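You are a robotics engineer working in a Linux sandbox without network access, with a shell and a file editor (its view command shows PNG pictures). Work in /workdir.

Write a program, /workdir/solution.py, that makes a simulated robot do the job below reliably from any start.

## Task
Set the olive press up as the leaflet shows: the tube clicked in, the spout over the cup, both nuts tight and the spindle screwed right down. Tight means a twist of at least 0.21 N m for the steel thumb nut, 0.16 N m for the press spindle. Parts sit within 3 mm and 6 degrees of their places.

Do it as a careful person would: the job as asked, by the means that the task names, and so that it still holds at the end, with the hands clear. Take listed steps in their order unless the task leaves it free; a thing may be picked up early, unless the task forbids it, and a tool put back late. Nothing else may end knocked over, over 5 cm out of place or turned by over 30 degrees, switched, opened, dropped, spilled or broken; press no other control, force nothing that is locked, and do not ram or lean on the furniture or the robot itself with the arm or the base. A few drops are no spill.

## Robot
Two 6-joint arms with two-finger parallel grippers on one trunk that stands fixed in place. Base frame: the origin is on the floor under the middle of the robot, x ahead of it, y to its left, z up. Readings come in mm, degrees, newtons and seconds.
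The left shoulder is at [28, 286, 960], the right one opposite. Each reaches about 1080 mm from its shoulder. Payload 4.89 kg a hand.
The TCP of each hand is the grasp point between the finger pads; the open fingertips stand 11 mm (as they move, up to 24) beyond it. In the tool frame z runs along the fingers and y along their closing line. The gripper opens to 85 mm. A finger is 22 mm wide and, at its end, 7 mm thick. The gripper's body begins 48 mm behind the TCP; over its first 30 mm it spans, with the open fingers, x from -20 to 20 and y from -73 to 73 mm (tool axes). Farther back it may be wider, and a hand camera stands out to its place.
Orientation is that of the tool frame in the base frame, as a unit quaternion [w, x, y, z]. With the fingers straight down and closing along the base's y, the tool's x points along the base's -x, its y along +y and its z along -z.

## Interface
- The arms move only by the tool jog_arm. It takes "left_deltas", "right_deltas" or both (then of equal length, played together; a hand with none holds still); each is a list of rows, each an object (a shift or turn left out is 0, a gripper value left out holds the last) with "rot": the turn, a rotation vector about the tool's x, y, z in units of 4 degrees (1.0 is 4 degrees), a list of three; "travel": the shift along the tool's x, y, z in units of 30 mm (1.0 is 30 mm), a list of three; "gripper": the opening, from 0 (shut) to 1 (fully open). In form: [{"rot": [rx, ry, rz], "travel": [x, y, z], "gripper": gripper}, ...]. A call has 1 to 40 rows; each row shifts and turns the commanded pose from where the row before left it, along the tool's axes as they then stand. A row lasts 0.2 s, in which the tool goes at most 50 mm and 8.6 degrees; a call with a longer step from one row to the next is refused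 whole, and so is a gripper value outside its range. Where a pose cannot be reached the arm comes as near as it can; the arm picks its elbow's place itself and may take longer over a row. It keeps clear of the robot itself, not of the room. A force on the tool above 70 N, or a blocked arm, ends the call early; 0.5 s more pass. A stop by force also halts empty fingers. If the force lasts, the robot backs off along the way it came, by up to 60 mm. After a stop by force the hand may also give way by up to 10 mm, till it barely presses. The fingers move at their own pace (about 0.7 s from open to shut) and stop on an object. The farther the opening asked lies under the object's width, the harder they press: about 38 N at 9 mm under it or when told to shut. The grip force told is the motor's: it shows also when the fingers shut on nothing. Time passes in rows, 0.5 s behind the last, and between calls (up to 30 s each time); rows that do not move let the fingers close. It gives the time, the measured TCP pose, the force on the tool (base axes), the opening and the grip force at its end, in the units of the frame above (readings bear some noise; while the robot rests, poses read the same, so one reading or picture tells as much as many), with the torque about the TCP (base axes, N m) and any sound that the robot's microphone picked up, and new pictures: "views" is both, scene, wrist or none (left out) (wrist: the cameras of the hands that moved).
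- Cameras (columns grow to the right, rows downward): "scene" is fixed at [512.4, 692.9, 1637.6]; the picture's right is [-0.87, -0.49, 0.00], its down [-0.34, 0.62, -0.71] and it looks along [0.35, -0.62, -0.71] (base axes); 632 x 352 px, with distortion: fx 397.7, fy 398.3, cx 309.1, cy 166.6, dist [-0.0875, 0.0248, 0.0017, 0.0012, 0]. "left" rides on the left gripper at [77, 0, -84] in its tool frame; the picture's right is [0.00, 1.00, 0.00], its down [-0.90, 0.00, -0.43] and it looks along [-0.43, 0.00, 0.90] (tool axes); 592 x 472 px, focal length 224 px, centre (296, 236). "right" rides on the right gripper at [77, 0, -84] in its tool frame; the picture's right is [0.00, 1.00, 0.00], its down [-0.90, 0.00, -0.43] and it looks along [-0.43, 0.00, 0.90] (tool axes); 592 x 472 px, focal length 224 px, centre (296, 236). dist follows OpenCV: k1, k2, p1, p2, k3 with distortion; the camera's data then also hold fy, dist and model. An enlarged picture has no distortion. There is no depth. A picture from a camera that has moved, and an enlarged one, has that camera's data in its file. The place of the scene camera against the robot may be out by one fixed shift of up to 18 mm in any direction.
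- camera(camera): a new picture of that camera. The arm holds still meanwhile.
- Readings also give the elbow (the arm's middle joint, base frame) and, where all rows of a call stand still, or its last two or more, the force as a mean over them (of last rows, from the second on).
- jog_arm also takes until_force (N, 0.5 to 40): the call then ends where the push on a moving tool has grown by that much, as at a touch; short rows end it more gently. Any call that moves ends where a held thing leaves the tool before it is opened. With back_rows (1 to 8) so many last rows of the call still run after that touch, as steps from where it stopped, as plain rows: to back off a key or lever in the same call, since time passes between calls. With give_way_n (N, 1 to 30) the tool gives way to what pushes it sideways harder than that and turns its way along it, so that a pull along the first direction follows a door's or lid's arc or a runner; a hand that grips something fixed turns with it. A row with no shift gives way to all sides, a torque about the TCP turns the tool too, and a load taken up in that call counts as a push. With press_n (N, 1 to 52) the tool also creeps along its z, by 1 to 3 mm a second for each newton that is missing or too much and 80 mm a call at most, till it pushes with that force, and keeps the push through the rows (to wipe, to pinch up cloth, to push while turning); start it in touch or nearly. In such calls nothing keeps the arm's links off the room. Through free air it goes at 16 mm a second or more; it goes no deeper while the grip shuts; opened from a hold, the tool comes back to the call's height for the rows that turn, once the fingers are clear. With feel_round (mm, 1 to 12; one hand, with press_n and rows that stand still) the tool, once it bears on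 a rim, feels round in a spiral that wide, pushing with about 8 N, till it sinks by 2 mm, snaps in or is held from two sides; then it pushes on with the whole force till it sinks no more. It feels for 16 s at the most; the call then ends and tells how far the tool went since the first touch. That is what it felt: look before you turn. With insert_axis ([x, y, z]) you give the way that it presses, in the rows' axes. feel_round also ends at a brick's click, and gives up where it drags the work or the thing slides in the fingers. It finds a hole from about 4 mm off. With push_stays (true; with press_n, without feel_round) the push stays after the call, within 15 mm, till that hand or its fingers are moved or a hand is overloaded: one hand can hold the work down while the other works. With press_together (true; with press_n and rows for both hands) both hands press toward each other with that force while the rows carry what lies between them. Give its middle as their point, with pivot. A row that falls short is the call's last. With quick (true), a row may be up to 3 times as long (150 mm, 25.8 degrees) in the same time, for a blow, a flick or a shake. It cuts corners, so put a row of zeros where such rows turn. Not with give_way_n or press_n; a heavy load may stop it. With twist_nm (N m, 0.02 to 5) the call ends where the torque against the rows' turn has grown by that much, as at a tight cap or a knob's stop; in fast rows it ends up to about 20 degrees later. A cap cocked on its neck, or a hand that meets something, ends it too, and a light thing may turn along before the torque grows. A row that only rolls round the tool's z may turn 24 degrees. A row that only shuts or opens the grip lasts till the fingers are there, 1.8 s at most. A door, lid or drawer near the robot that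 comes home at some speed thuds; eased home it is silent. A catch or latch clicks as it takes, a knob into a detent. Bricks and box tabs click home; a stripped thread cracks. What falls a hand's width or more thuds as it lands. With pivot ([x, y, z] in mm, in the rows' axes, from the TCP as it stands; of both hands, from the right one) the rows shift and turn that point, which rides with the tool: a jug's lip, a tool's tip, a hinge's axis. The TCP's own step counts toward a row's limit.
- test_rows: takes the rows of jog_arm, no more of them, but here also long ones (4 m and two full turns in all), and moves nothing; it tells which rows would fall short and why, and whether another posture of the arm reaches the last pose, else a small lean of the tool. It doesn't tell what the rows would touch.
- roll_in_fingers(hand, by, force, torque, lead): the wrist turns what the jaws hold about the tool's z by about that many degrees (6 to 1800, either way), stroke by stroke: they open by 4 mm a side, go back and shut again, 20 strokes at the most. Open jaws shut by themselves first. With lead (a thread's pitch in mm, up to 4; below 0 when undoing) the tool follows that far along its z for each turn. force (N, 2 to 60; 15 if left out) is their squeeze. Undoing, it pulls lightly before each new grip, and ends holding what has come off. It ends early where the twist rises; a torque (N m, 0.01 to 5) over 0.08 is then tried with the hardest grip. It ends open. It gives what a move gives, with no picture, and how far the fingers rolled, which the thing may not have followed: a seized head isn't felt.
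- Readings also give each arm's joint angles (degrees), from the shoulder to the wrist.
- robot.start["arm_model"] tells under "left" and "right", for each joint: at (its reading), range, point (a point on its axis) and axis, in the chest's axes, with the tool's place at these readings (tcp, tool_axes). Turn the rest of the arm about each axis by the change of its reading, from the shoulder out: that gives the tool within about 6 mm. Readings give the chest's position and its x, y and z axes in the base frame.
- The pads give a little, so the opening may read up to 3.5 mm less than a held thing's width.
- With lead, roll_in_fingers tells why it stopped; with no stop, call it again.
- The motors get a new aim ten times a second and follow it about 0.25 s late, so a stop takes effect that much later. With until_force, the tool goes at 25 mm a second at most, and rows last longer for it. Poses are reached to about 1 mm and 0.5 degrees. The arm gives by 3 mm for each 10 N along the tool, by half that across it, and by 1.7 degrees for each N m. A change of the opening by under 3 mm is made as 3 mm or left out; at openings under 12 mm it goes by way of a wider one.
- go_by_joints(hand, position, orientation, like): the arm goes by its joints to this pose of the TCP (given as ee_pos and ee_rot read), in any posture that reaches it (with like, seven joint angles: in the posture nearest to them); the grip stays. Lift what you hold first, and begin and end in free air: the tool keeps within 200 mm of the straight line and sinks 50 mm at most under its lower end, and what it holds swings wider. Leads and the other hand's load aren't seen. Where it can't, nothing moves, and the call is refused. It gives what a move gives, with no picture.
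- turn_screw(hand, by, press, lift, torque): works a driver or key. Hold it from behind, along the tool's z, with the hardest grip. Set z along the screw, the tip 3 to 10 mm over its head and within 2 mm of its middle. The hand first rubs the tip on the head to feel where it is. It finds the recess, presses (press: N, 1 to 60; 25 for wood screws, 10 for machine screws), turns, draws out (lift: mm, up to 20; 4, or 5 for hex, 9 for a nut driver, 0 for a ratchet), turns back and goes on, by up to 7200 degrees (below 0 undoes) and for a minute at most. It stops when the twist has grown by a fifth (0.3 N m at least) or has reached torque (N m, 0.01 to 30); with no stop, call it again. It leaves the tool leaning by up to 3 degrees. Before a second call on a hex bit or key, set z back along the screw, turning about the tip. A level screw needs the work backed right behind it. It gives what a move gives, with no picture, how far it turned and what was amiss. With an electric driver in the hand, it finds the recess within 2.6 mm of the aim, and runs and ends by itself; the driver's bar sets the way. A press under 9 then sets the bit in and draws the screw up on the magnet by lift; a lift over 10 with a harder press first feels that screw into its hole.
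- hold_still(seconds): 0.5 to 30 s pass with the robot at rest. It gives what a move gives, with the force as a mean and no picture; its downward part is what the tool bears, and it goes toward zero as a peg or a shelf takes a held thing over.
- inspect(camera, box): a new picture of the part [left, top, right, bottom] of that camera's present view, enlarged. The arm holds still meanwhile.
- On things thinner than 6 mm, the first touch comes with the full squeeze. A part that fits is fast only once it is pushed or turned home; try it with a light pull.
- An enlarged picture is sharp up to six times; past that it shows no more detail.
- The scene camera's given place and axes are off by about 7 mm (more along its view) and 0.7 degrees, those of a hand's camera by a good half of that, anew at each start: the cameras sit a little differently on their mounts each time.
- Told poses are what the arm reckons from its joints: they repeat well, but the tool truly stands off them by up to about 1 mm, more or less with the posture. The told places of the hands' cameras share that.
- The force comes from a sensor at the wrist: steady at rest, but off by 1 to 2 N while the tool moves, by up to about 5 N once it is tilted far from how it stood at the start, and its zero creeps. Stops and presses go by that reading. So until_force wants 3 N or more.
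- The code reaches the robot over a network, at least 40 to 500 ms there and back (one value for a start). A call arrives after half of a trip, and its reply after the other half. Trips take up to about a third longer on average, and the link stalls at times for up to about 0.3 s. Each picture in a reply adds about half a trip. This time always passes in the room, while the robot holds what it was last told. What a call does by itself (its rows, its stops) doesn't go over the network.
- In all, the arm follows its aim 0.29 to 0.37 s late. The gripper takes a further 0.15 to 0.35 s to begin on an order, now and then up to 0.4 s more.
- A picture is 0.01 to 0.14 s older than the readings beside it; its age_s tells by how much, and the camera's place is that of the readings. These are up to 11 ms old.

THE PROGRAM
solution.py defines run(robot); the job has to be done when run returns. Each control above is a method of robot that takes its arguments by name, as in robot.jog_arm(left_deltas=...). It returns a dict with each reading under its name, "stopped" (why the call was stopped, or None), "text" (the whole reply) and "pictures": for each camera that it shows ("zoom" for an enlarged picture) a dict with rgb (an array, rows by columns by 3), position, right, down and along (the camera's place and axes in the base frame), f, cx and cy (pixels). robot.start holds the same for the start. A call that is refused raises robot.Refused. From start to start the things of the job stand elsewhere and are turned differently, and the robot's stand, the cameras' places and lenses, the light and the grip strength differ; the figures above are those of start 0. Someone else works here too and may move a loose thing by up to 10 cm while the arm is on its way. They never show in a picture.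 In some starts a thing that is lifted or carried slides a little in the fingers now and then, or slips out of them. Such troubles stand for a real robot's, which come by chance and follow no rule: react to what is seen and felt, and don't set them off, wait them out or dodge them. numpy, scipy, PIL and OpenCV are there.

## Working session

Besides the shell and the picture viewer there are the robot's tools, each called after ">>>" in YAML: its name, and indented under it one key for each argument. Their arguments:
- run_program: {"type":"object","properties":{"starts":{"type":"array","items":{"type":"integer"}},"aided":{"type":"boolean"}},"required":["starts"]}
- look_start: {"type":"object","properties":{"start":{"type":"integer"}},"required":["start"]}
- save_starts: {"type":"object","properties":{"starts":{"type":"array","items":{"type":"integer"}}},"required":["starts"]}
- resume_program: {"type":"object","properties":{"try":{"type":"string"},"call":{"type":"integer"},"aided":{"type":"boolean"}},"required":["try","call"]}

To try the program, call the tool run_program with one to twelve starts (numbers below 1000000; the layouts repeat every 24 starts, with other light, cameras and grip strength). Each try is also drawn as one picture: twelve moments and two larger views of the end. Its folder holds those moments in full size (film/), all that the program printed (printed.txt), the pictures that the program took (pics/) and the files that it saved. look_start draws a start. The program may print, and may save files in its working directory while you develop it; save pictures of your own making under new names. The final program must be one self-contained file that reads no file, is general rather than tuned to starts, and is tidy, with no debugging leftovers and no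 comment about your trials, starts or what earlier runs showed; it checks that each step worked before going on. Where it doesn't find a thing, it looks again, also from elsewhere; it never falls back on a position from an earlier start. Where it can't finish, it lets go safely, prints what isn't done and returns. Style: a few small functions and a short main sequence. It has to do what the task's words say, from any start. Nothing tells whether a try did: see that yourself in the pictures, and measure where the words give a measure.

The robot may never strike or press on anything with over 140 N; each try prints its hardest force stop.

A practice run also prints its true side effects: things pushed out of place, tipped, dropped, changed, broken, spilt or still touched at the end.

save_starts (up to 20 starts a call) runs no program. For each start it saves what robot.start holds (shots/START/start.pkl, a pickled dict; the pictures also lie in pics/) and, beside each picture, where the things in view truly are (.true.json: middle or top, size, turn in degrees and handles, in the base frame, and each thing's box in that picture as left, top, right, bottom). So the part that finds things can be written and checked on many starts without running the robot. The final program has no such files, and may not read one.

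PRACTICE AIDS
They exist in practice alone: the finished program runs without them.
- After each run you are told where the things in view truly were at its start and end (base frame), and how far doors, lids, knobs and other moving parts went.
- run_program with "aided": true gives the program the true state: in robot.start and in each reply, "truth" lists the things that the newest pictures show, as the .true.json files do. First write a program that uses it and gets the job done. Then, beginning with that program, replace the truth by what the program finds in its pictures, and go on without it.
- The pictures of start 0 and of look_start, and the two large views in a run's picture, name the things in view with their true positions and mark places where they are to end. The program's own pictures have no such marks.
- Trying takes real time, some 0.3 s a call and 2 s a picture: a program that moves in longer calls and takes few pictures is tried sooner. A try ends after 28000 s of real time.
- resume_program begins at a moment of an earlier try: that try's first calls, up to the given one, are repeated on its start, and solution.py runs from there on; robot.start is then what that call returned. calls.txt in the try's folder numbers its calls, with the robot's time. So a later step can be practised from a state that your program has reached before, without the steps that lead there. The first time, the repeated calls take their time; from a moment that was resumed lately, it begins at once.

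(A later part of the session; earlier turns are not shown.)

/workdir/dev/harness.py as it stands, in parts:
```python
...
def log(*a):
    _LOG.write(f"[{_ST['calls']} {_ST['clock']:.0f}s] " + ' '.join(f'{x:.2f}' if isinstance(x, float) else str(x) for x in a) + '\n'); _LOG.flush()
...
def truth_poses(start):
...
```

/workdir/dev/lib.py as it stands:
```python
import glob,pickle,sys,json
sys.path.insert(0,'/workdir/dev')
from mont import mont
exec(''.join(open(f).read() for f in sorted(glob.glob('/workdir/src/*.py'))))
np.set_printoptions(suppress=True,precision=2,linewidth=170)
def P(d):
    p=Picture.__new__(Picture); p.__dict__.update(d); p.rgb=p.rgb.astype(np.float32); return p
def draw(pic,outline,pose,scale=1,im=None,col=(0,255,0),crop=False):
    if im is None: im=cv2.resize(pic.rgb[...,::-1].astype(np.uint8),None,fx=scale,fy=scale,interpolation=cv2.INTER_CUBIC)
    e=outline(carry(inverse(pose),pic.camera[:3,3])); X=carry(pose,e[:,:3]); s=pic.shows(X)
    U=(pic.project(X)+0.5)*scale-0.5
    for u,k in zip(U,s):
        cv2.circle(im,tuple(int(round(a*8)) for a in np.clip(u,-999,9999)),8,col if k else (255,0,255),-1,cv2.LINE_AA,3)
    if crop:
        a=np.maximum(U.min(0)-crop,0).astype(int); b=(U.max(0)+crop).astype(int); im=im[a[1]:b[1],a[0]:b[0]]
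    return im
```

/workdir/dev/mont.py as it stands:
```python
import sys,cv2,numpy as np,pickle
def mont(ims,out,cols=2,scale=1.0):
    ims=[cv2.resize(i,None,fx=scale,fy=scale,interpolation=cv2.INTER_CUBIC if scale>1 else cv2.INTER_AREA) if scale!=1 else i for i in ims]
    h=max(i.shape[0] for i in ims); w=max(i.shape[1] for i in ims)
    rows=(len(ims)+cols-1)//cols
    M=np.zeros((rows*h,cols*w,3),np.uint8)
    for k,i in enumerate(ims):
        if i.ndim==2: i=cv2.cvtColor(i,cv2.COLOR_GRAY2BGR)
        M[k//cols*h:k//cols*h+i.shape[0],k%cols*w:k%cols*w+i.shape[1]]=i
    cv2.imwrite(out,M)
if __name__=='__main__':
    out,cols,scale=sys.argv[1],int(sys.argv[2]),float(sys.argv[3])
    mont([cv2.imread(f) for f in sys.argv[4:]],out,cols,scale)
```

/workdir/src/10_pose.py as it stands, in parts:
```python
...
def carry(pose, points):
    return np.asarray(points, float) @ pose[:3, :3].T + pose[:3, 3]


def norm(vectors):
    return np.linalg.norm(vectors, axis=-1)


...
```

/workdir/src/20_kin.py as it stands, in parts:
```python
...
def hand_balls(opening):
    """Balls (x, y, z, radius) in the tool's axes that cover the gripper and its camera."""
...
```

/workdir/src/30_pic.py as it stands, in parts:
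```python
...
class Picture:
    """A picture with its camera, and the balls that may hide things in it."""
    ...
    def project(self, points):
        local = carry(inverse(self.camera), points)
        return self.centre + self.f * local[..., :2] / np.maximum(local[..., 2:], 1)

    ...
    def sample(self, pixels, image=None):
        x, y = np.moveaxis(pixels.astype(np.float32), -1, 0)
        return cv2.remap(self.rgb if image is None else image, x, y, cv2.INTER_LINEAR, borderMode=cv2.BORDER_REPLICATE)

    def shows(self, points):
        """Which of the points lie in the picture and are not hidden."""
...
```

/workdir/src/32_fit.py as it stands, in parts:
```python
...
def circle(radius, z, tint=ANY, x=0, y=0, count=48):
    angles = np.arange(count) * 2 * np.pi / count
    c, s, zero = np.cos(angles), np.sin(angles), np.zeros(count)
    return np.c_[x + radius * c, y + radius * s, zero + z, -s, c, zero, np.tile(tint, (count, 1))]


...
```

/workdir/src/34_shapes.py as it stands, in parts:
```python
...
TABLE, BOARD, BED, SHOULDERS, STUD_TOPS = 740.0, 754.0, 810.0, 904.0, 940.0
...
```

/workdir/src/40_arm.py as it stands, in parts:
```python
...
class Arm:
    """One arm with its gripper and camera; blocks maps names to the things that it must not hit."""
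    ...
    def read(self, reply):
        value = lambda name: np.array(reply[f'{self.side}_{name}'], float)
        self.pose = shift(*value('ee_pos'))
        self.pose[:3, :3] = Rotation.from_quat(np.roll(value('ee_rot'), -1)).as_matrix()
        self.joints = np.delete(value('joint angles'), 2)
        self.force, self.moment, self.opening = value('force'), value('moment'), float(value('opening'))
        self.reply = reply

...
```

```bash
cd /workdir && ls runs runs/010_start0 runs/011_start0 && cat tab.txt | head -60 && cat dev/s1.py dev/t2.py && nproc && free -g
```

```text
runs:
002_start1
004_start0
005_start0
006_start0
007_start0
008_start0
009_start0
009_start18
009_start21
010_start0
010_start18
010_start21
011_start0

runs/010_start0:
cal.pkl
calls.txt
film
film.png
pics
printed.txt
solution.py

runs/011_start0:
calls.txt
film
film.png
fit0030_001_cup.jpg
fit0030_001_cup.pkl
fit0040_002_cup.jpg
fit0040_002_cup.pkl
fit0049_003_cup.jpg
fit0049_003_cup.pkl
fit0052_004_pan.jpg
fit0052_004_pan.pkl
fit0065_005_pan.jpg
fit0065_005_pan.pkl
fit0073_006_pan.jpg
fit0073_006_pan.pkl
fit0076_007_tube.jpg
fit0076_007_tube.pkl
fit0087_008_tube.jpg
fit0087_008_tube.pkl
fit0096_009_tube.jpg
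fit0096_009_tube.pkl
fit0100_010_tube.jpg
fit0100_010_tube.pkl
log.txt
pics
printed.txt
solution.py
state_cal.pkl
state_cup.pkl
state_over_cup.pkl
state_over_pan.pkl
state_over_tube.pkl
state_pan.pkl
state_tube.pkl
== 0 [ 512.4  692.9 1637.6] [534.7, 167.5, 1170.3] [531.1, -272.0, 1137.0] [-0.2, -0.1, 960.0] 223.8 223.8
    blue tasting cup [898.0, 396.0, 763.0] [54.0, 54.0, 46.0] -112.0 0 [740.0, 786.0] 
    centre tube [692.0, 248.0, 751.0] [22.0, 22.0, 62.0] 73.0 90 [740.0, 762.0] 
    press spindle [727.0, -472.0, 781.0] [55.0, 48.0, 73.0] -97.0 0 [745.0, 818.0] 
    red cross beam [1030.0, 297.0, 752.0] [250.0, 40.0, 24.0] 66.0 0 [740.0, 764.0] 
    spouted oil pan [830.0, 234.0, 752.0] [150.0, 179.0, 24.0] -97.0 0 [740.0, 764.0] 
    steel press disc [871.0, -450.0, 806.0] [120.0, 120.0, 4.0] -16.0 90 [732.0, 879.0] 
    steel thumb nut [656.0, -437.0, 748.0] [30.0, 30.0, 17.0] -103.0 0 [740.0, 757.0] 
    steel thumb nut [723.0, -400.0, 748.0] [30.0, 30.0, 17.0] -131.0 0 [740.0, 757.0] 
    wooden pressure block [708.0, -277.0, 758.0] [116.0, 116.0, 36.0] -121.0 0 [740.0, 776.0] 
    woven press mat [885.0, -400.0, 806.0] [120.0, 120.0, 10.0] -16.0 90 [732.0, 879.0] 
    woven press mat [899.0, -350.0, 806.0] [120.0, 120.0, 10.0] -16.0 90 [732.0, 879.0] 
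    woven press mat [913.0, -300.0, 806.0] [120.0, 120.0, 10.0] -16.0 90 [732.0, 879.0] 
    woven press mat [927.0, -250.0, 806.0] [120.0, 120.0, 10.0] -16.0 90 [732.0, 879.0] 
== 1 [ 538.3 -804.4 1667.9] [516.2, 219.3, 1104.4] [487.5, -276.6, 1175.4] [0.1, -0.1, 959.9] 223.8 223.8
    blue tasting cup [796.0, 456.0, 763.0] [54.0, 54.0, 46.0] 71.0 0 [740.0, 786.0] 
    centre tube [696.0, 414.0, 751.0] [22.0, 22.0, 62.0] 80.0 90 [740.0, 762.0] 
    press spindle [774.0, -566.0, 757.0] [55.0, 48.0, 73.0] -114.0 74 [724.0, 790.0] 
    red cross beam [977.0, 360.0, 752.0] [250.0, 40.0, 24.0] -155.0 0 [740.0, 764.0] 
    spouted oil pan [726.0, 211.0, 752.0] [150.0, 179.0, 24.0] -81.0 0 [740.0, 764.0] 
    steel press disc [914.0, -453.0, 806.0] [120.0, 120.0, 4.0] -5.0 90 [732.0, 879.0] 
    steel thumb nut [679.0, -410.0, 748.0] [30.0, 30.0, 17.0] 164.0 0 [740.0, 757.0] 
    steel thumb nut [755.0, -359.0, 748.0] [30.0, 30.0, 17.0] -71.0 0 [740.0, 757.0] 
    wooden pressure block [713.0, -242.0, 758.0] [116.0, 116.0, 36.0] -143.0 0 [740.0, 776.0] 
    woven press mat [919.0, -401.0, 806.0] [120.0, 120.0, 10.0] -5.0 90 [732.0, 879.0] 
    woven press mat [923.0, -349.0, 806.0] [120.0, 120.0, 10.0] -5.0 90 [732.0, 879.0] 
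    woven press mat [928.0, -297.0, 806.0] [120.0, 120.0, 10.0] -5.0 90 [732.0, 879.0] 
    woven press mat [933.0, -246.0, 806.0] [120.0, 120.0, 10.0] -5.0 90 [732.0, 879.0] 
== 2 [ 158.4 -980.9 2212. ] [536.6, 270.9, 1140.0] [566.4, -256.4, 1090.2] [-0.0, -0.0, 959.9] 223.8 223.8
    blue tasting cup [851.0, 450.0, 763.0] [54.0, 54.0, 46.0] -118.0 0 [740.0, 786.0] 
    centre tube [735.0, 498.0, 751.0] [22.0, 22.0, 62.0] -74.0 90 [740.0, 762.0] 
    press spindle [721.0, -377.0, 776.0] [55.0, 48.0, 73.0] 80.0 0 [740.0, 813.0] 
    red cross beam [990.0, 434.0, 752.0] [250.0, 40.0, 24.0] 90.0 0 [740.0, 764.0] 
    spindle block [685.0, -370.0, 755.0] [56.0, 56.0, 30.0] -108.0 0 [740.0, 770.0] 
    spouted oil pan [719.0, 306.0, 752.0] [150.0, 179.0, 24.0] -80.0 0 [740.0, 764.0] 
    steel press disc [936.0, -339.0, 806.0] [120.0, 120.0, 4.0] 5.0 90 [732.0, 879.0] 
    steel thumb nut [646.0, -257.0, 748.0] [30.0, 30.0, 17.0] 146.0 0 [740.0, 757.0] 
    steel thumb nut [779.0, -250.0, 748.0] [30.0, 30.0, 17.0] 120.0 0 [740.0, 757.0] 
    wooden pressure block [659.0, -138.0, 758.0] [116.0, 116.0, 36.0] -17.0 0 [740.0, 776.0] 
    woven press mat [916.0, -132.0, 806.0] [120.0, 120.0, 10.0] 5.0 90 [732.0, 879.0] 
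    woven press mat [921.0, -184.0, 806.0] [120.0, 120.0, 10.0] 5.0 90 [732.0, 879.0] 
    woven press mat [926.0, -236.0, 806.0] [120.0, 120.0, 10.0] 5.0 90 [732.0, 879.0] 
    woven press mat [931.0, -288.0, 806.0] [120.0, 120.0, 10.0] 5.0 90 [732.0, 879.0] 
== 3 [ 461.6 -813.  1624.4] [530.7, 180.8, 1111.6] [478.9, -290.8, 1130.9] [0.1, -0.1, 960.1] 223.8 223.8
    blue tasting cup [832.0, 429.0, 763.0] [54.0, 54.0, 46.0] 1.0 0 [740.0, 786.0] 
    centre tube [709.0, 405.0, 751.0] [22.0, 22.0, 62.0] -148.0 90 [740.0, 762.0] 
    press spindle [768.0, -559.0, 757.0] [55.0, 48.0, 73.0] 95.0 74 [724.0, 790.0] 
    red cross beam [977.0, 328.0, 752.0] [250.0, 40.0, 24.0] -119.0 0 [740.0, 764.0] 
    spouted oil pan [752.0, 218.0, 752.0] [150.0, 179.0, 24.0] -77.0 0 [740.0, 764.0] 
    steel press disc [932.0, -440.0, 806.0] [120.0, 120.0, 4.0] 10.0 90 [732.0, 879.0] 
    steel thumb nut [700.0, -392.0, 748.0] [30.0, 30.0, 17.0] 0.0 0 [740.0, 757.0] 
    steel thumb nut [796.0, -314.0, 748.0] [30.0, 30.0, 17.0] -106.0 0 [740.0, 757.0] 
    wooden pressure block [678.0, -253.0, 758.0] [116.0, 116.0, 36.0] 53.0 0 [740.0, 776.0] 
    woven press mat [896.0, -235.0, 806.0] [120.0, 120.0, 10.0] 10.0 90 [732.0, 879.0] 
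    woven press mat [905.0, -286.0, 806.0] [120.0, 120.0, 10.0] 10.0 90 [732.0, 879.0] 
    woven press mat [914.0, -338.0, 806.0] [120.0, 120.0, 10.0] 10.0 90 [732.0, 879.0] 
    woven press mat [923.0, -389.0, 806.0] [120.0, 120.0, 10.0] 10.0 90 [732.0, 879.0] 
== 4 [ 307.7 -702.3 2119.2] [575.8, 263.6, 1179.2] [542.2, -268.3, 1104.8] [-0.2, 0.1, 960.2] 223.8 223.8
    blue tasting cup [805.0, 431.0, 763.0] [54.0, 54.0, 46.0] -49.0 0 [740.0, 786.0] 
    centre tube [704.0, 456.0, 751.0] [22.0, 22.0, 62.0] -61.0 90 [740.0, 762.0] 
exec(open('/workdir/dev/lib.py').read())
exec(open('/workdir/dev/harness.py').read().split("def truth_poses")[1].split('def new_cell')[0].join(['def truth_poses','']))
if __name__=='__main__':
    p=P(pickle.load(open(glob.glob('runs/011_start0/fit0052*.pkl')[0],'rb'))[0][0])
    print('tube at start / end projects to',p.project(np.array([[692,248,751.],[639,290,751]])))
    S={}
    for s in range(24):
        d=pickle.load(open(f'shots/{s}/start.pkl','rb')); tp=truth_poses(s)
        for side in('left','right'):
            A=Arm(type('R',(),dict(start=d)),side,{}); own=hand_balls(85)[:-5]
            pic=Picture(d['pictures'][side],np.eye(4),np.c_[carry(A.pose,own[:,:3]),own[:,3]+3])
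            X=np.stack(np.meshgrid(np.arange(620,1050,10),np.arange(-600,600,10),[740]),-1).reshape(-1,3).astype(float); X=X[pic.shows(X)&((X[:,1]>0)==(side=='left'))]
            Lg=np.log(pic.rgb+10); tab=pic.sample(pic.project(X)[None],Lg)[0]; t=np.median(tab,0)
            S.setdefault('tabrgb',[]).append(np.exp(t)-10)
            def add(n,X):
                X=X[pic.shows(X)]
                if len(X):
                    v=np.median(pic.sample(pic.project(X)[None],Lg)[0],0)-t; S.setdefault(n,[]).append([v.mean(),v[2]-v[0],v[0]-v[1]])
            if side=='left':
                add('cup',carry(tp['cup'][0],circle(15,46)[:,:3])); add('pan',carry(tp['pan'][0],circle(40,3)[:,:3])); add('beam',carry(tp['beam'][0],[(0,y,24) for y in(-70,-50,50,70)])); add('tube',carry(tp['tube'][0],[(0,0,z) for z in(20,30,40)]))
            else:
                add('block',carry(tp['block'][0],circle(40,14)[:,:3])); add('knob',carry(tp['spindle'][0],circle(8,65)[:,:3]))
                for n in tp['nut']: add('nut',carry(n,circle(8,17)[:,:3]))
                c=sum(m[:3,3] for m in tp['mat']+tp['disc'])/5
                add('matface',np.array([m[:3,3]+(0,0,25) for m in tp['mat']])); add('rackgap',np.array([(a[:3,3]+b[:3,3])/2+(-45,0,-52) for a,b in zip(tp['mat'],tp['mat'][1:])]))
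    for k,v in S.items(): print(k,len(v),*np.percentile(v,[0,10,50,90,100],axis=0).T)
import pickle
def run(robot):
    blocks = {'table': [(950, 0, 0, 400, 900, 0, 740)], 'leaflet': [(1250, 0, 0, 140, 450, 0, 1010)], 'all': [(870, 0, 0, 30, 260, 0, 945), (850, 0, 0, 220, 650, 0, 870)]}
    L, R = Arm(robot, 'left', blocks), Arm(robot, 'right', blocks); L.other, R.other = R, L
    out = {}
    R.travel(REST)
    for A, s in ((L, -1), (R, 1)):
        A.go(A.viewpoint([830, -s * 330, 740], 520, pointing(0, 18)))
        out[A.side + '_over'] = (vars(A.snap(np.array([830, -s * 330, 740]), 330)), None)
        c = np.array([830, -50, 800.])
        for i, (az, tilt, roll) in enumerate([(20, 25, 0), (20, 30, 85), (20, 30, -85), (20, 50, 0), (50, 30, 0), (10, 35, 140)]):
            T = A.viewpoint(c, 370, pointing(s * az, tilt, s * roll))
            print(A.side, i, round(A.room(T)), end='; ')
            if A.room(T) < 10: continue
            A.go(T)
            out[A.side + str(i)] = vars(A.snap(c, 175))
        A.travel(REST)
    pickle.dump(out, open('cal.pkl', 'wb'))
2
               total        used        free      shared  buff/cache   available
Mem:               3           0           3           0           0           3
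Swap:              0           0           0
```

View /workdir/start0/pics/000_scene.png

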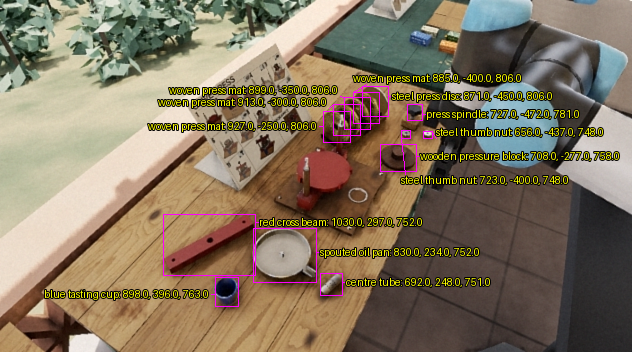

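```bash
cd /workdir && cat > /tmp/v.py <<'E'
exec(open('/workdir/dev/lib.py').read())
ims=[]
for s in (0,21):
    d=pickle.load(open(f'runs/010_start{s}/cal.pkl','rb'))
    row=[]
    for k in('left_over','right_over'):
        p=d[k][0]; print(p['rgb'].shape,p['f'])
        row.append(cv2.resize(p['rgb'][...,::-1].astype(np.uint8),(700,700)))
    ims.append(np.hstack(row))
cv2.imwrite('/tmp/o.jpg',np.vstack(ims))
E
python3 /tmp/v.py; cat runs/011_start0/log.txt | cut -c1-220
```

```text
(472, 592, 3) 358.1
(472, 592, 3) 358.1
(472, 592, 3) 358.1
(472, 592, 3) 358.1
[13 29s] calibrate right [-0.24 -1.53 -0.08 -1.61  0.52  4.76 -0.01  0.12  0.33] 0.86
[26 63s] calibrate left [-0.1  -0.62 -0.06  2.   -2.01 -3.09 -0.19  0.06 -0.06] 0.86
[27 70s] STATE cal
[27 70s] plan cup 111.17 [ -7.56  59.21  53.17 112.39  90.     0.44] [ 24.97  58.21  52.97 111.18  90.    24.91]
[30 75s] seen [897.41 395.21 740.  ] 0.99
[36 84s] grip cup 53.20 36.60 [0.8 0.3 1. ] [-0.04  0.1  -0.01]
[38 86s] lifted 53.20 [ 0.4  0.6 -1.1] [-0.07  0.06 -0.01]
[40 90s] hold cup [-0.1  -0.55 -0.27 -0.01 -0.08  0.  ] 0.91
[40 90s] STATE over_cup
[46 101s] lower [-0.12 -0.48  0.18] [0.7 0.3 1.2] [-0.05  0.08  0.  ] True
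[49 104s] placed [-0.34 -0.23 -0.   -0.    0.    3.69] 0.94
[49 104s] STATE cup
[49 104s] plan pan 90.70 [  0.    48.22  77.73 125.95  90.    43.  ] [ 20.4   60.83  41.57 102.4   90.    70.34]
[52 109s] seen [843.7  231.47 740.  ] 0.90
[61 122s] grip pan 4.10 35.00 [1.6 1.2 0.5] [-0.01  0.1   0.09]
[63 124s] lifted 4.10 [ 0.2  0.1 -3.8] [ 0.2   0.2  -0.01]
[65 129s] hold pan [ 2.66  0.73  3.07 -0.48 -1.38  0.1 ] 0.76
[65 129s] STATE over_pan
[70 138s] lower [-0.25  0.07 -1.62] [ 0.1  0.1 -1.1] [ 0.11  0.06 -0.01] True
[73 141s] placed [-0.44  0.19  0.   -0.   -0.   -4.4 ] 0.91
[73 141s] STATE pan
[73 141s] plan tube 106.50 [-12.7   46.08  88.02 107.74  52.11  51.11] [ 23.66  56.21  68.61 169.49  96.07   6.1 ]
[76 146s] seen [683.66 219.12 751.  ] 0.17
[83 156s] grip tube 10.00 0.00 [ 0.2 -1.3 -2.2] [-0.05  0.05 -0.05]
[85 159s] lifted 10.00 [ 0.9 -1.7 -3. ] [-0.11  0.18 -0.13]
[87 166s] hold tube [-0.91 -0.65  0.43  0.03  0.01 -0.02] 0.49
[87 166s] STATE over_tube
[90 172s] lower [ 0.17  0.07 -4.9 ] [ 1.4 -0.5  1.1] [0.08 0.22 0.02] False
[91 175s] push [  0.57  -0.33 -16.6 ] [ 1.7 -1.2  0.8] [0.12 0.21 0.05]
[92 177s] push [ -0.03  -0.13 -26.9 ] [-0.6 -0.3  5.1] [0.07 0.12 0.05]
[93 180s] push [  0.87  -0.43 -32.4 ] [ 2.7 -1.6  2.4] [0.14 0.26 0.07]
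[94 181s] push [  0.77  -0.43 -32.5 ] [ 2.1 -1.2  2.6] [0.14 0.26 0.04]
[95 183s] push [  0.77  -0.43 -32.5 ] [ 1.9 -1.1  2.9] [0.14 0.28 0.05]
[96 183s] hold tube [ 4.43 -0.83 -5.71  0.05  0.92 -0.03] 0.59
[100 188s] placed [ 9.11 -7.47  0.   -0.   -0.   -0.12] 0.41
[100 188s] STATE tube
```

View /tmp/o.jpg

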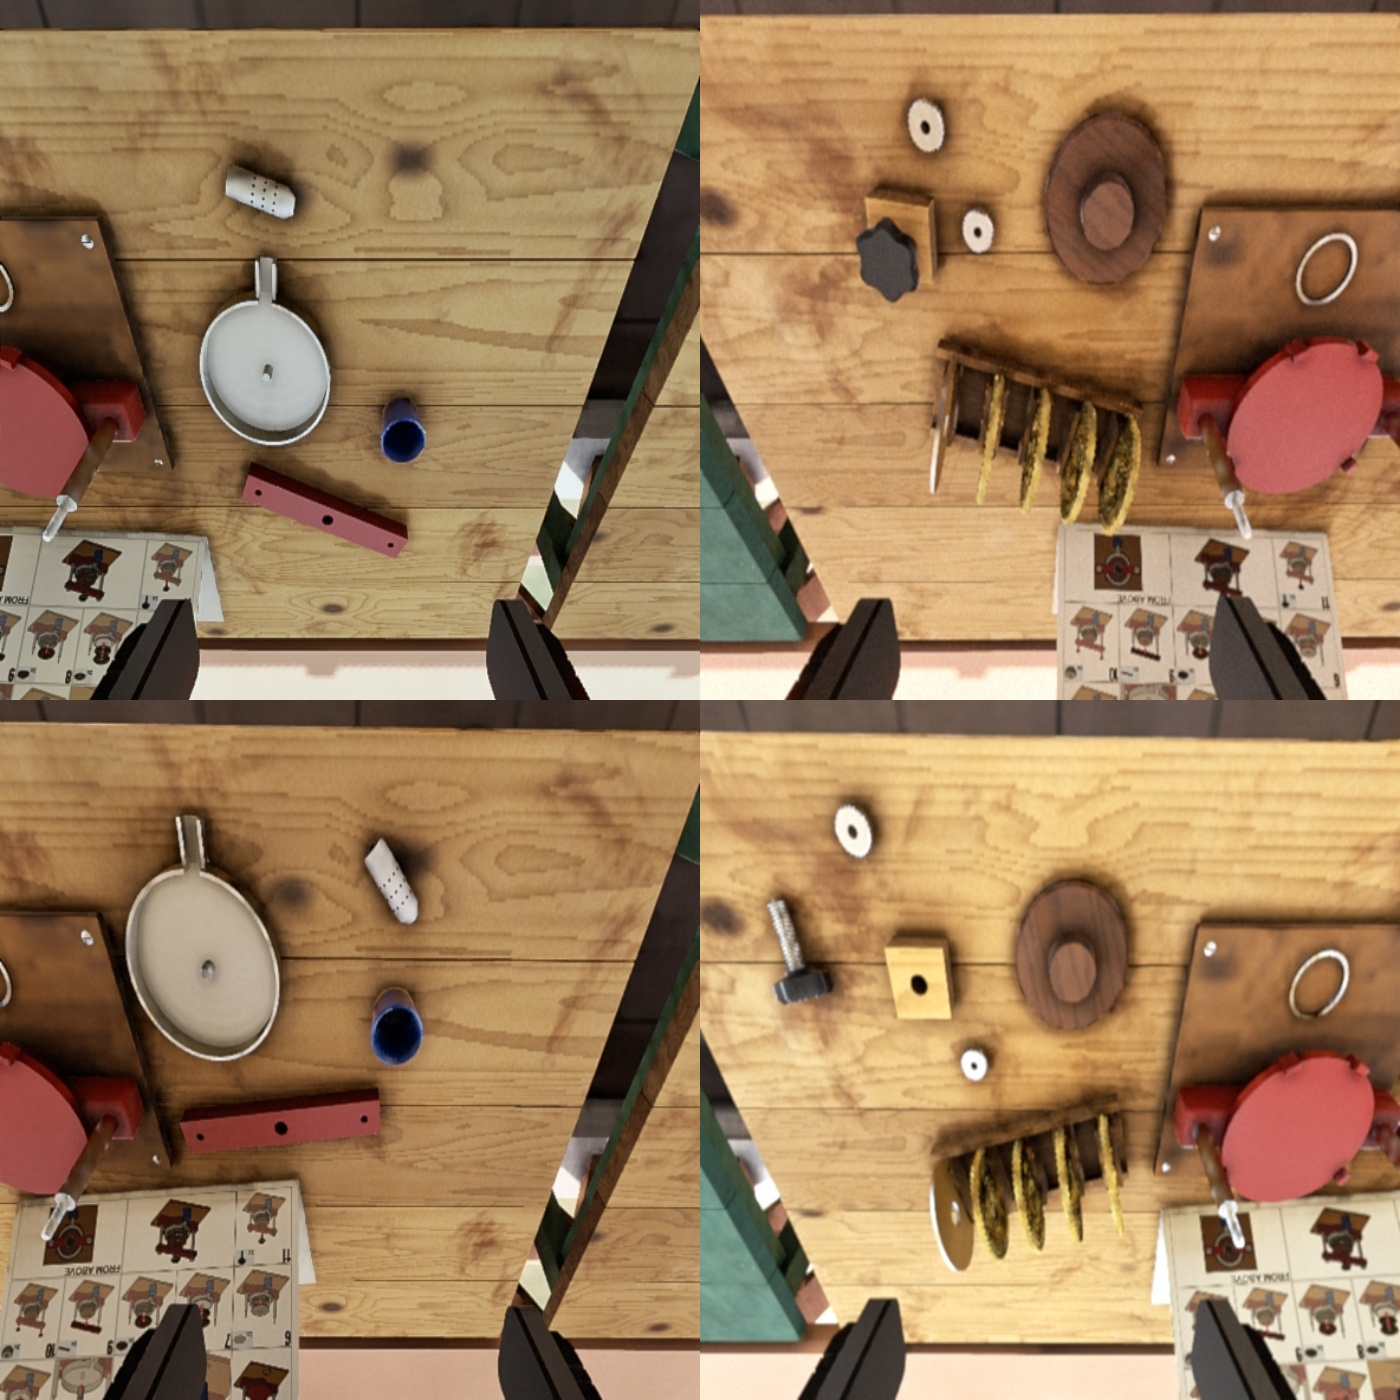

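```bash
cd /workdir && python3 -c "import matplotlib; print(matplotlib.__version__)"; cat > dev/s2.py <<'E'
exec(open('/workdir/dev/s1.py').read().split("if __name__")[0])
def startpic(s,side):
    d=pickle.load(open(f'/workdir/shots/{s}/start.pkl','rb'))
    A=Arm(type('R',(),dict(start=d)),side,{}); own=hand_balls(85)[:-5]
    return Picture(d['pictures'][side],np.eye(4),np.c_[carry(A.pose,own[:,:3]),own[:,3]+3])
if __name__=='__main__':
    S={}
    for s in range(24):
        tp=truth_poses(s)
        for side in('left','right'):
            pic=startpic(s,side)
            X=np.stack(np.meshgrid(np.arange(640,1050,10),np.arange(-600,600,10),[740]),-1).reshape(-1,3).astype(float); X=X[pic.shows(X)&((X[:,1]>0)==(side=='left'))]
            Lg=np.log(cv2.GaussianBlur(pic.rgb,(0,0),0.7)+10); t=np.median(pic.sample(pic.project(X)[None],Lg)[0],0)
            def add(n,X):
                X=X[pic.shows(X)]
                if len(X):
                    v=pic.sample(pic.project(X)[None],Lg)[0]-t; S.setdefault(n,[]).append(np.c_[v.mean(1),v[:,2]-v[:,0],v[:,0]-v[:,1]])
            allp=np.array([T[:3,3] for v in tp.values() for T in v])
            far=(norm(X[:,None,:2]-allp[:,:2]).min(1)>130)&(abs(X[:,1]+25)>270)&(abs(X[:,1])<520)
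            add('table',X[far][::4])
            if side=='left':
                add('cup',carry(tp['cup'][0],circle(15,44,count=16)[:,:3])); add('pan',carry(tp['pan'][0],np.vstack([circle(r,5,count=16) for r in (30,55)])[:,:3])); add('beam',carry(tp['beam'][0],[(x,y,24) for y in(-80,-60,-40,40,60,80) for x in(-6,6)])); add('tube',carry(tp['tube'][0],[(-3,0,z) for z in(12,20,30,40,48)]))
            else:
                add('block',carry(tp['block'][0],circle(38,14,count=16)[:,:3])); add('knob',carry(tp['spindle'][0],circle(8,65,count=8)[:,:3]))
                for n in tp['nut']: add('nut',carry(n,circle(8,17,count=8)[:,:3]))
                for m in tp['mat']: add('mat',carry(m,circle(40,0,count=24)[:,:3])[carry(m,circle(40,0,count=24)[:,:3])[:,2]>825])
    im=np.full((600,1500,3),255,np.uint8)
    cols=dict(table=(150,150,150),cup=(255,0,0),pan=(200,200,0),beam=(0,0,255),tube=(255,0,255),block=(0,70,130),knob=(0,0,0),nut=(0,160,255),mat=(0,170,0))
    for k,v in S.items():
        v=np.vstack(v); print(k,len(v),v.mean(0),v.std(0))
        for a in v:
            cv2.circle(im,(int(250+a[1]*220),int(150-a[0]*220)),1,cols[k],-1); cv2.circle(im,(int(1000+a[1]*220),int(300-a[2]*400)),1,cols[k],-1)
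    for i,k in enumerate(cols): cv2.putText(im,k,(5,400+20*i),0,.6,cols[k],2)
    cv2.imwrite('/tmp/o.png',im)
E
python3 dev/s2.py
```

```text
table 775 [ 0.11  0.07 -0.06] [0.18 0.1  0.06]
pan 768 [ 0.43  0.53 -0.23] [0.07 0.06 0.05]
beam 283 [-0.04  0.11  0.22] [0.17 0.12 0.11]
tube 116 [ 0.41  0.53 -0.23] [0.14 0.09 0.05]
block 362 [-0.41  0.11  0.05] [0.14 0.06 0.05]
knob 138 [-0.16  0.19 -0.08] [0.38 0.31 0.14]
nut 361 [ 0.55  0.62 -0.26] [0.17 0.09 0.06]
mat 835 [-0.07 -0.06 -0.11] [0.37 0.19 0.06]
cup 209 [-1.56  1.56 -0.53] [0.54 0.34 0.15]Traceback (most recent call last):
  File "<string>", line 1, in <module>
    import matplotlib; print(matplotlib.__version__)
    ^^^^^^^^^^^^^^^^^
ModuleNotFoundError: No module named 'matplotlib'
```

View /tmp/o.png

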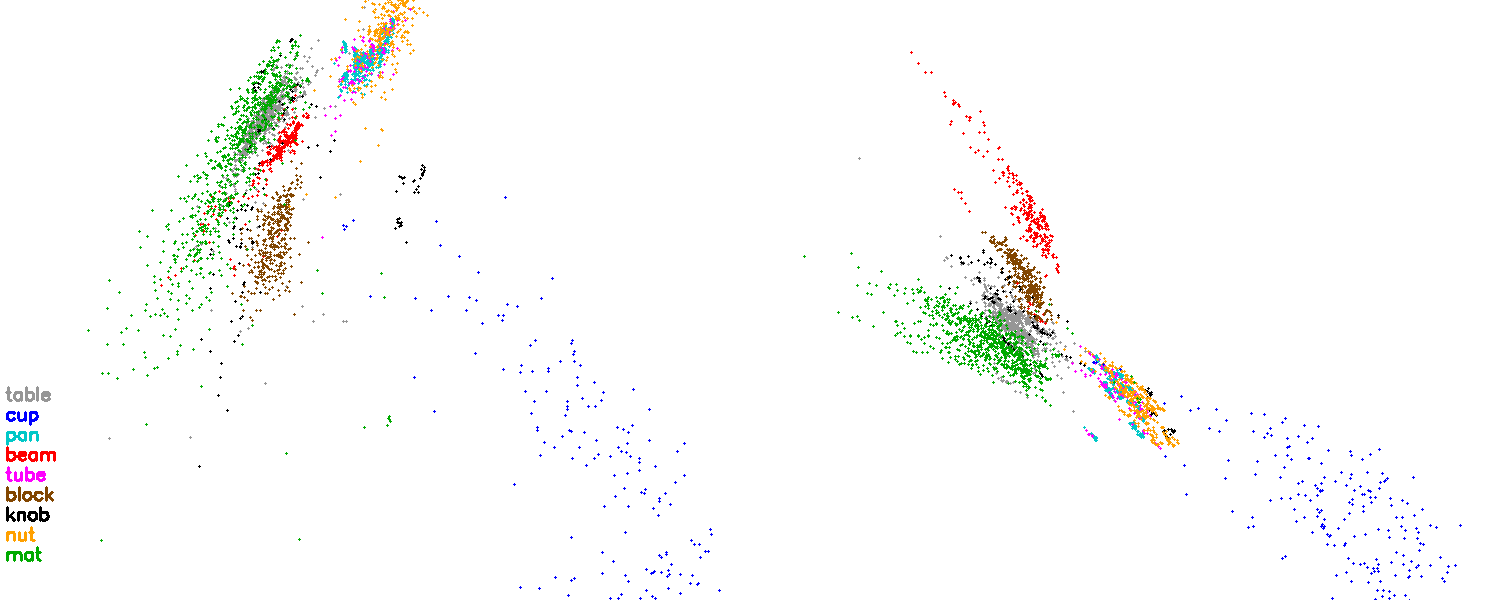

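```bash
cd /workdir && ls runs/006_start0 runs/006_start0/pics | tr '\n' ' '; python3 - <<'E'
import pickle,glob
for f in sorted(glob.glob('/workdir/runs/006_start0/*.pkl')):
    d=pickle.load(open(f,'rb')); print(f.split('/')[-1],type(d), list(d.keys())[:12] if isinstance(d,dict) else len(d))
    break
E
```

```text
runs/006_start0: base_front.pkl base_top.pkl beam_top.pkl block_front.pkl calls.txt cup_front.pkl film film.png pan_front.pkl pan_top.pkl pics printed.txt rack_front.pkl rack_top.pkl small_front.pkl small_top.pkl solution.py tube_top.pkl  runs/006_start0/pics: 000_left.json 000_left.png 000_right.json 000_right.png 000_scene.json 000_scene.png 001_right.json 001_right.png 002_zoom.json 002_zoom.png 003_right.json 003_right.png 004_zoom.json 004_zoom.png 005_right.json 005_right.png 007_zoom.json 007_zoom.png 008_right.json 008_right.png 009_zoom.json 009_zoom.png 010_right.json 010_right.png 012_zoom.json 012_zoom.png 013_right.json 013_right.png 014_zoom.json 014_zoom.png 015_right.json 015_right.png 016_zoom.json 016_zoom.png 019_left.json 019_left.png 020_zoom.json 020_zoom.png 021_left.json 021_left.png 023_zoom.json 023_zoom.png 024_left.json 024_left.png 025_zoom.json 025_zoom.png 026_left.json 026_left.png 027_zoom.json 027_zoom.png 028_left.json 028_left.png 030_zoom.json 030_zoom.png base_front.pkl <class 'tuple'> 3
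```

```bash
cd /workdir && cat dev/mont.py; python3 dev/mont.py /tmp/o.jpg 3 0.9 runs/006_start0/pics/{002,004,007,009,012,014}_zoom.png
```

```text
import sys,cv2,numpy as np,pickle
def mont(ims,out,cols=2,scale=1.0):
    ims=[cv2.resize(i,None,fx=scale,fy=scale,interpolation=cv2.INTER_CUBIC if scale>1 else cv2.INTER_AREA) if scale!=1 else i for i in ims]
    h=max(i.shape[0] for i in ims); w=max(i.shape[1] for i in ims)
    rows=(len(ims)+cols-1)//cols
    M=np.zeros((rows*h,cols*w,3),np.uint8)
    for k,i in enumerate(ims):
        if i.ndim==2: i=cv2.cvtColor(i,cv2.COLOR_GRAY2BGR)
        M[k//cols*h:k//cols*h+i.shape[0],k%cols*w:k%cols*w+i.shape[1]]=i
    cv2.imwrite(out,M)
if __name__=='__main__':
    out,cols,scale=sys.argv[1],int(sys.argv[2]),float(sys.argv[3])
    mont([cv2.imread(f) for f in sys.argv[4:]],out,cols,scale)
```

View /tmp/o.jpg

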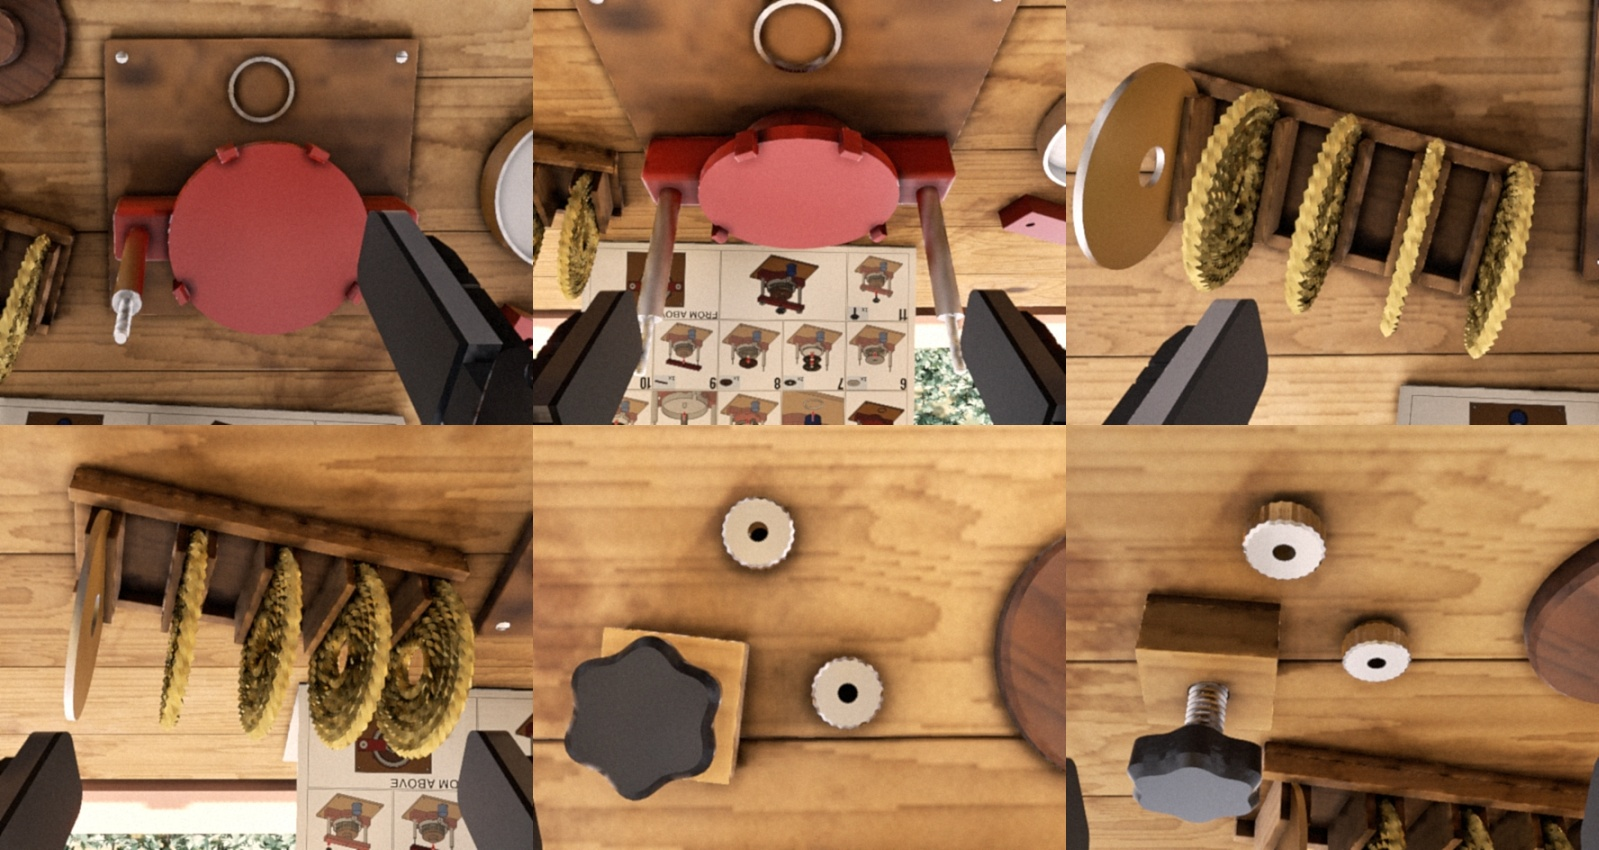

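```bash
cd /workdir && cat > src/36_find.py <<'E'
# ---------------------------------------------------------------- finding things by their colours
# A colour is a range of (brightness, greyness, rosiness), all measured against the table's wood.

COLOURS = {
    'steel': ((0.1, 0.16, -0.2), (9, 0.9, 0.15)),
    'blue': ((-9, 1.25, -9), (0, 9, 9)),
    'black': ((-1.4, 0.5, -0.2), (0.1, 1.45, 0.2)),
    'red': ((-9, -9, 0.15), (9, 0.9, 9)),
    'brown': ((-1.1, 0.14, 0.02), (-0.05, 0.6, 0.25)),
    'olive': ((-9, -9, -9), (9, 0.35, -0.075)),
    'dark': ((-9, -9, -9), (-0.6, 9, 9)),
}
SOFTNESS = (0.2, 0.1, 0.05)
TABLE_TOP = np.array([(x, y, TABLE) for x in np.arange(590, 1100, 2.5) for y in np.arange(-680, 680, 2.5)])


def wood_colour(picture):
    points = TABLE_TOP[::97]
    points = points[picture.shows(points) & (abs(points[:, 0] - 830) < 200) & (abs(abs(points[:, 1]) - 400) < 200)]
    return np.median(picture.sample(picture.project(points)[None])[0], axis=0)


def likeness(picture, colour):
    """How well each pixel has this colour, from 0 to 1."""
    red, green, blue = np.moveaxis(np.log((cv2.GaussianBlur(picture.rgb, (0, 0), 0.8) + 10) / (picture.wood + 10)), -1, 0)
    bright, cool = (red + green + blue) / 3, blue - red
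    features = np.dstack([bright, cool - 0.45 * bright, red - green + 0.45 * cool])
    low, high = COLOURS[colour]
    inside = np.minimum(features - low, high - features) / SOFTNESS
    return np.clip(inside.min(axis=2) + 0.5, 0, 1).astype(np.float32)


E
cat > /tmp/v.py <<'E'
exec(open('/workdir/dev/lib.py').read())
ims=[]
cols=dict(steel=(255,255,255),blue=(255,0,0),black=(255,255,0),red=(0,0,255),brown=(0,110,200),olive=(0,255,0))
for s in (0,21,18):
    d=pickle.load(open(f'runs/010_start{s}/cal.pkl','rb'))
    for k in('left_over','right_over'):
        p=P(d[k][0]); p.wood=wood_colour(p); print(p.wood)
        ims.append(np.clip(sum(likeness(p,c)[...,None]*np.array(v) for c,v in cols.items()),0,255).astype(np.uint8))
mont(ims[::2]+ims[1::2],'/tmp/o.jpg',3,0.9)
E
python3 /tmp/v.py
```

```text
[164.17 136.6   94.27]
[175.7  126.8   73.86]
[169.16 127.51  81.02]
[193.05 144.48  91.63]
[175.33 130.6   82.6 ]
[161.04 116.66  68.16]
```

View /tmp/o.jpg

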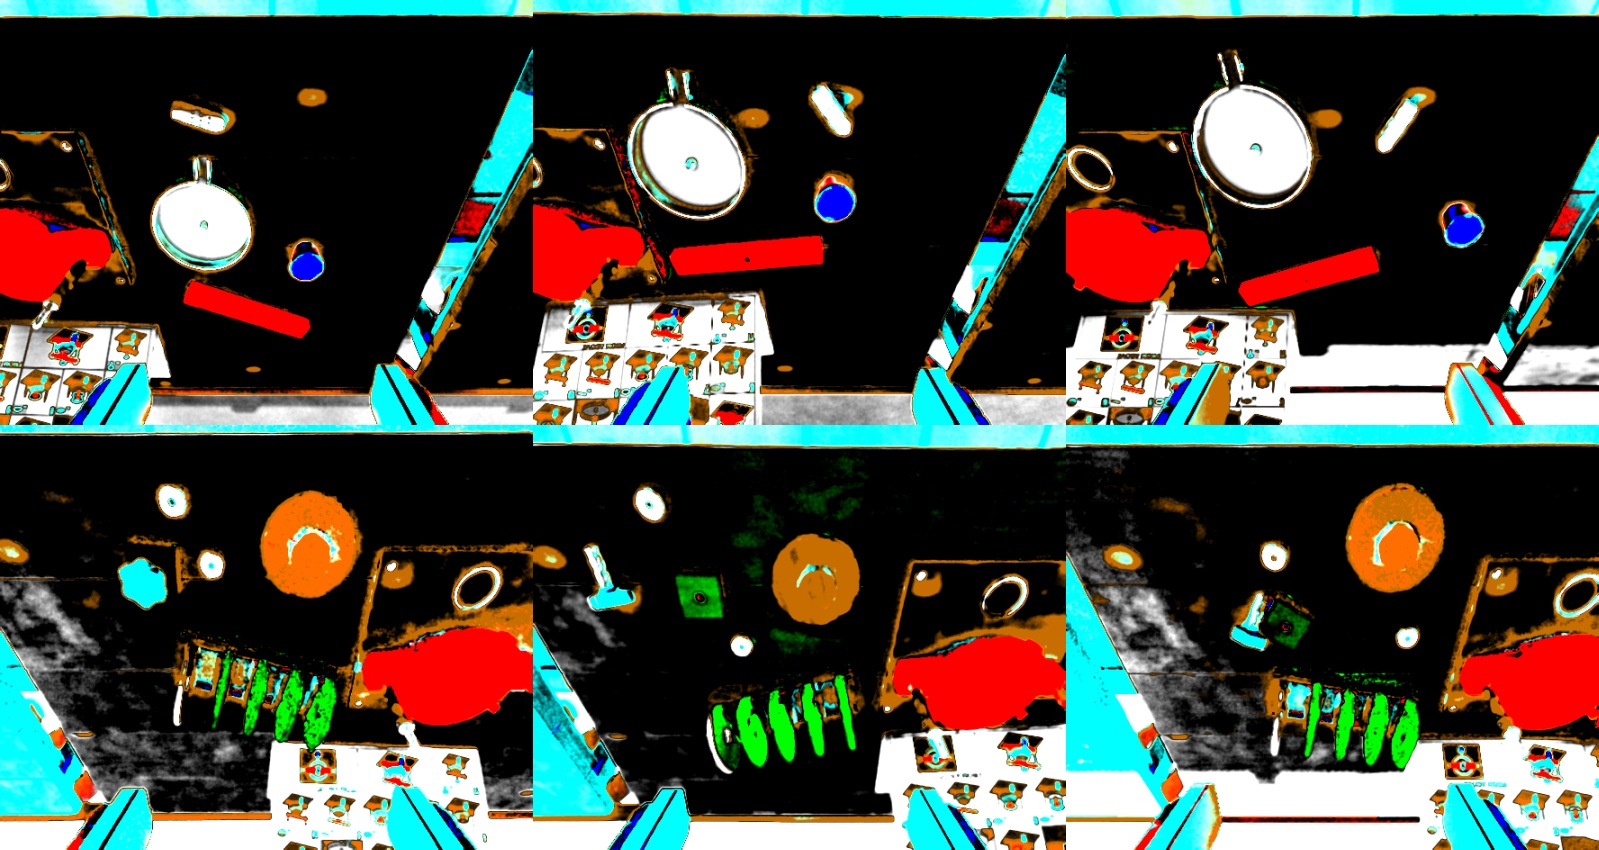

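```bash
cd /workdir && python3 dev/mont.py /tmp/o.jpg 6 0.45 $(for i in $(seq 0 23); do echo shots/$i/pics/000_right.png; done)
```

```text
(no output)
```

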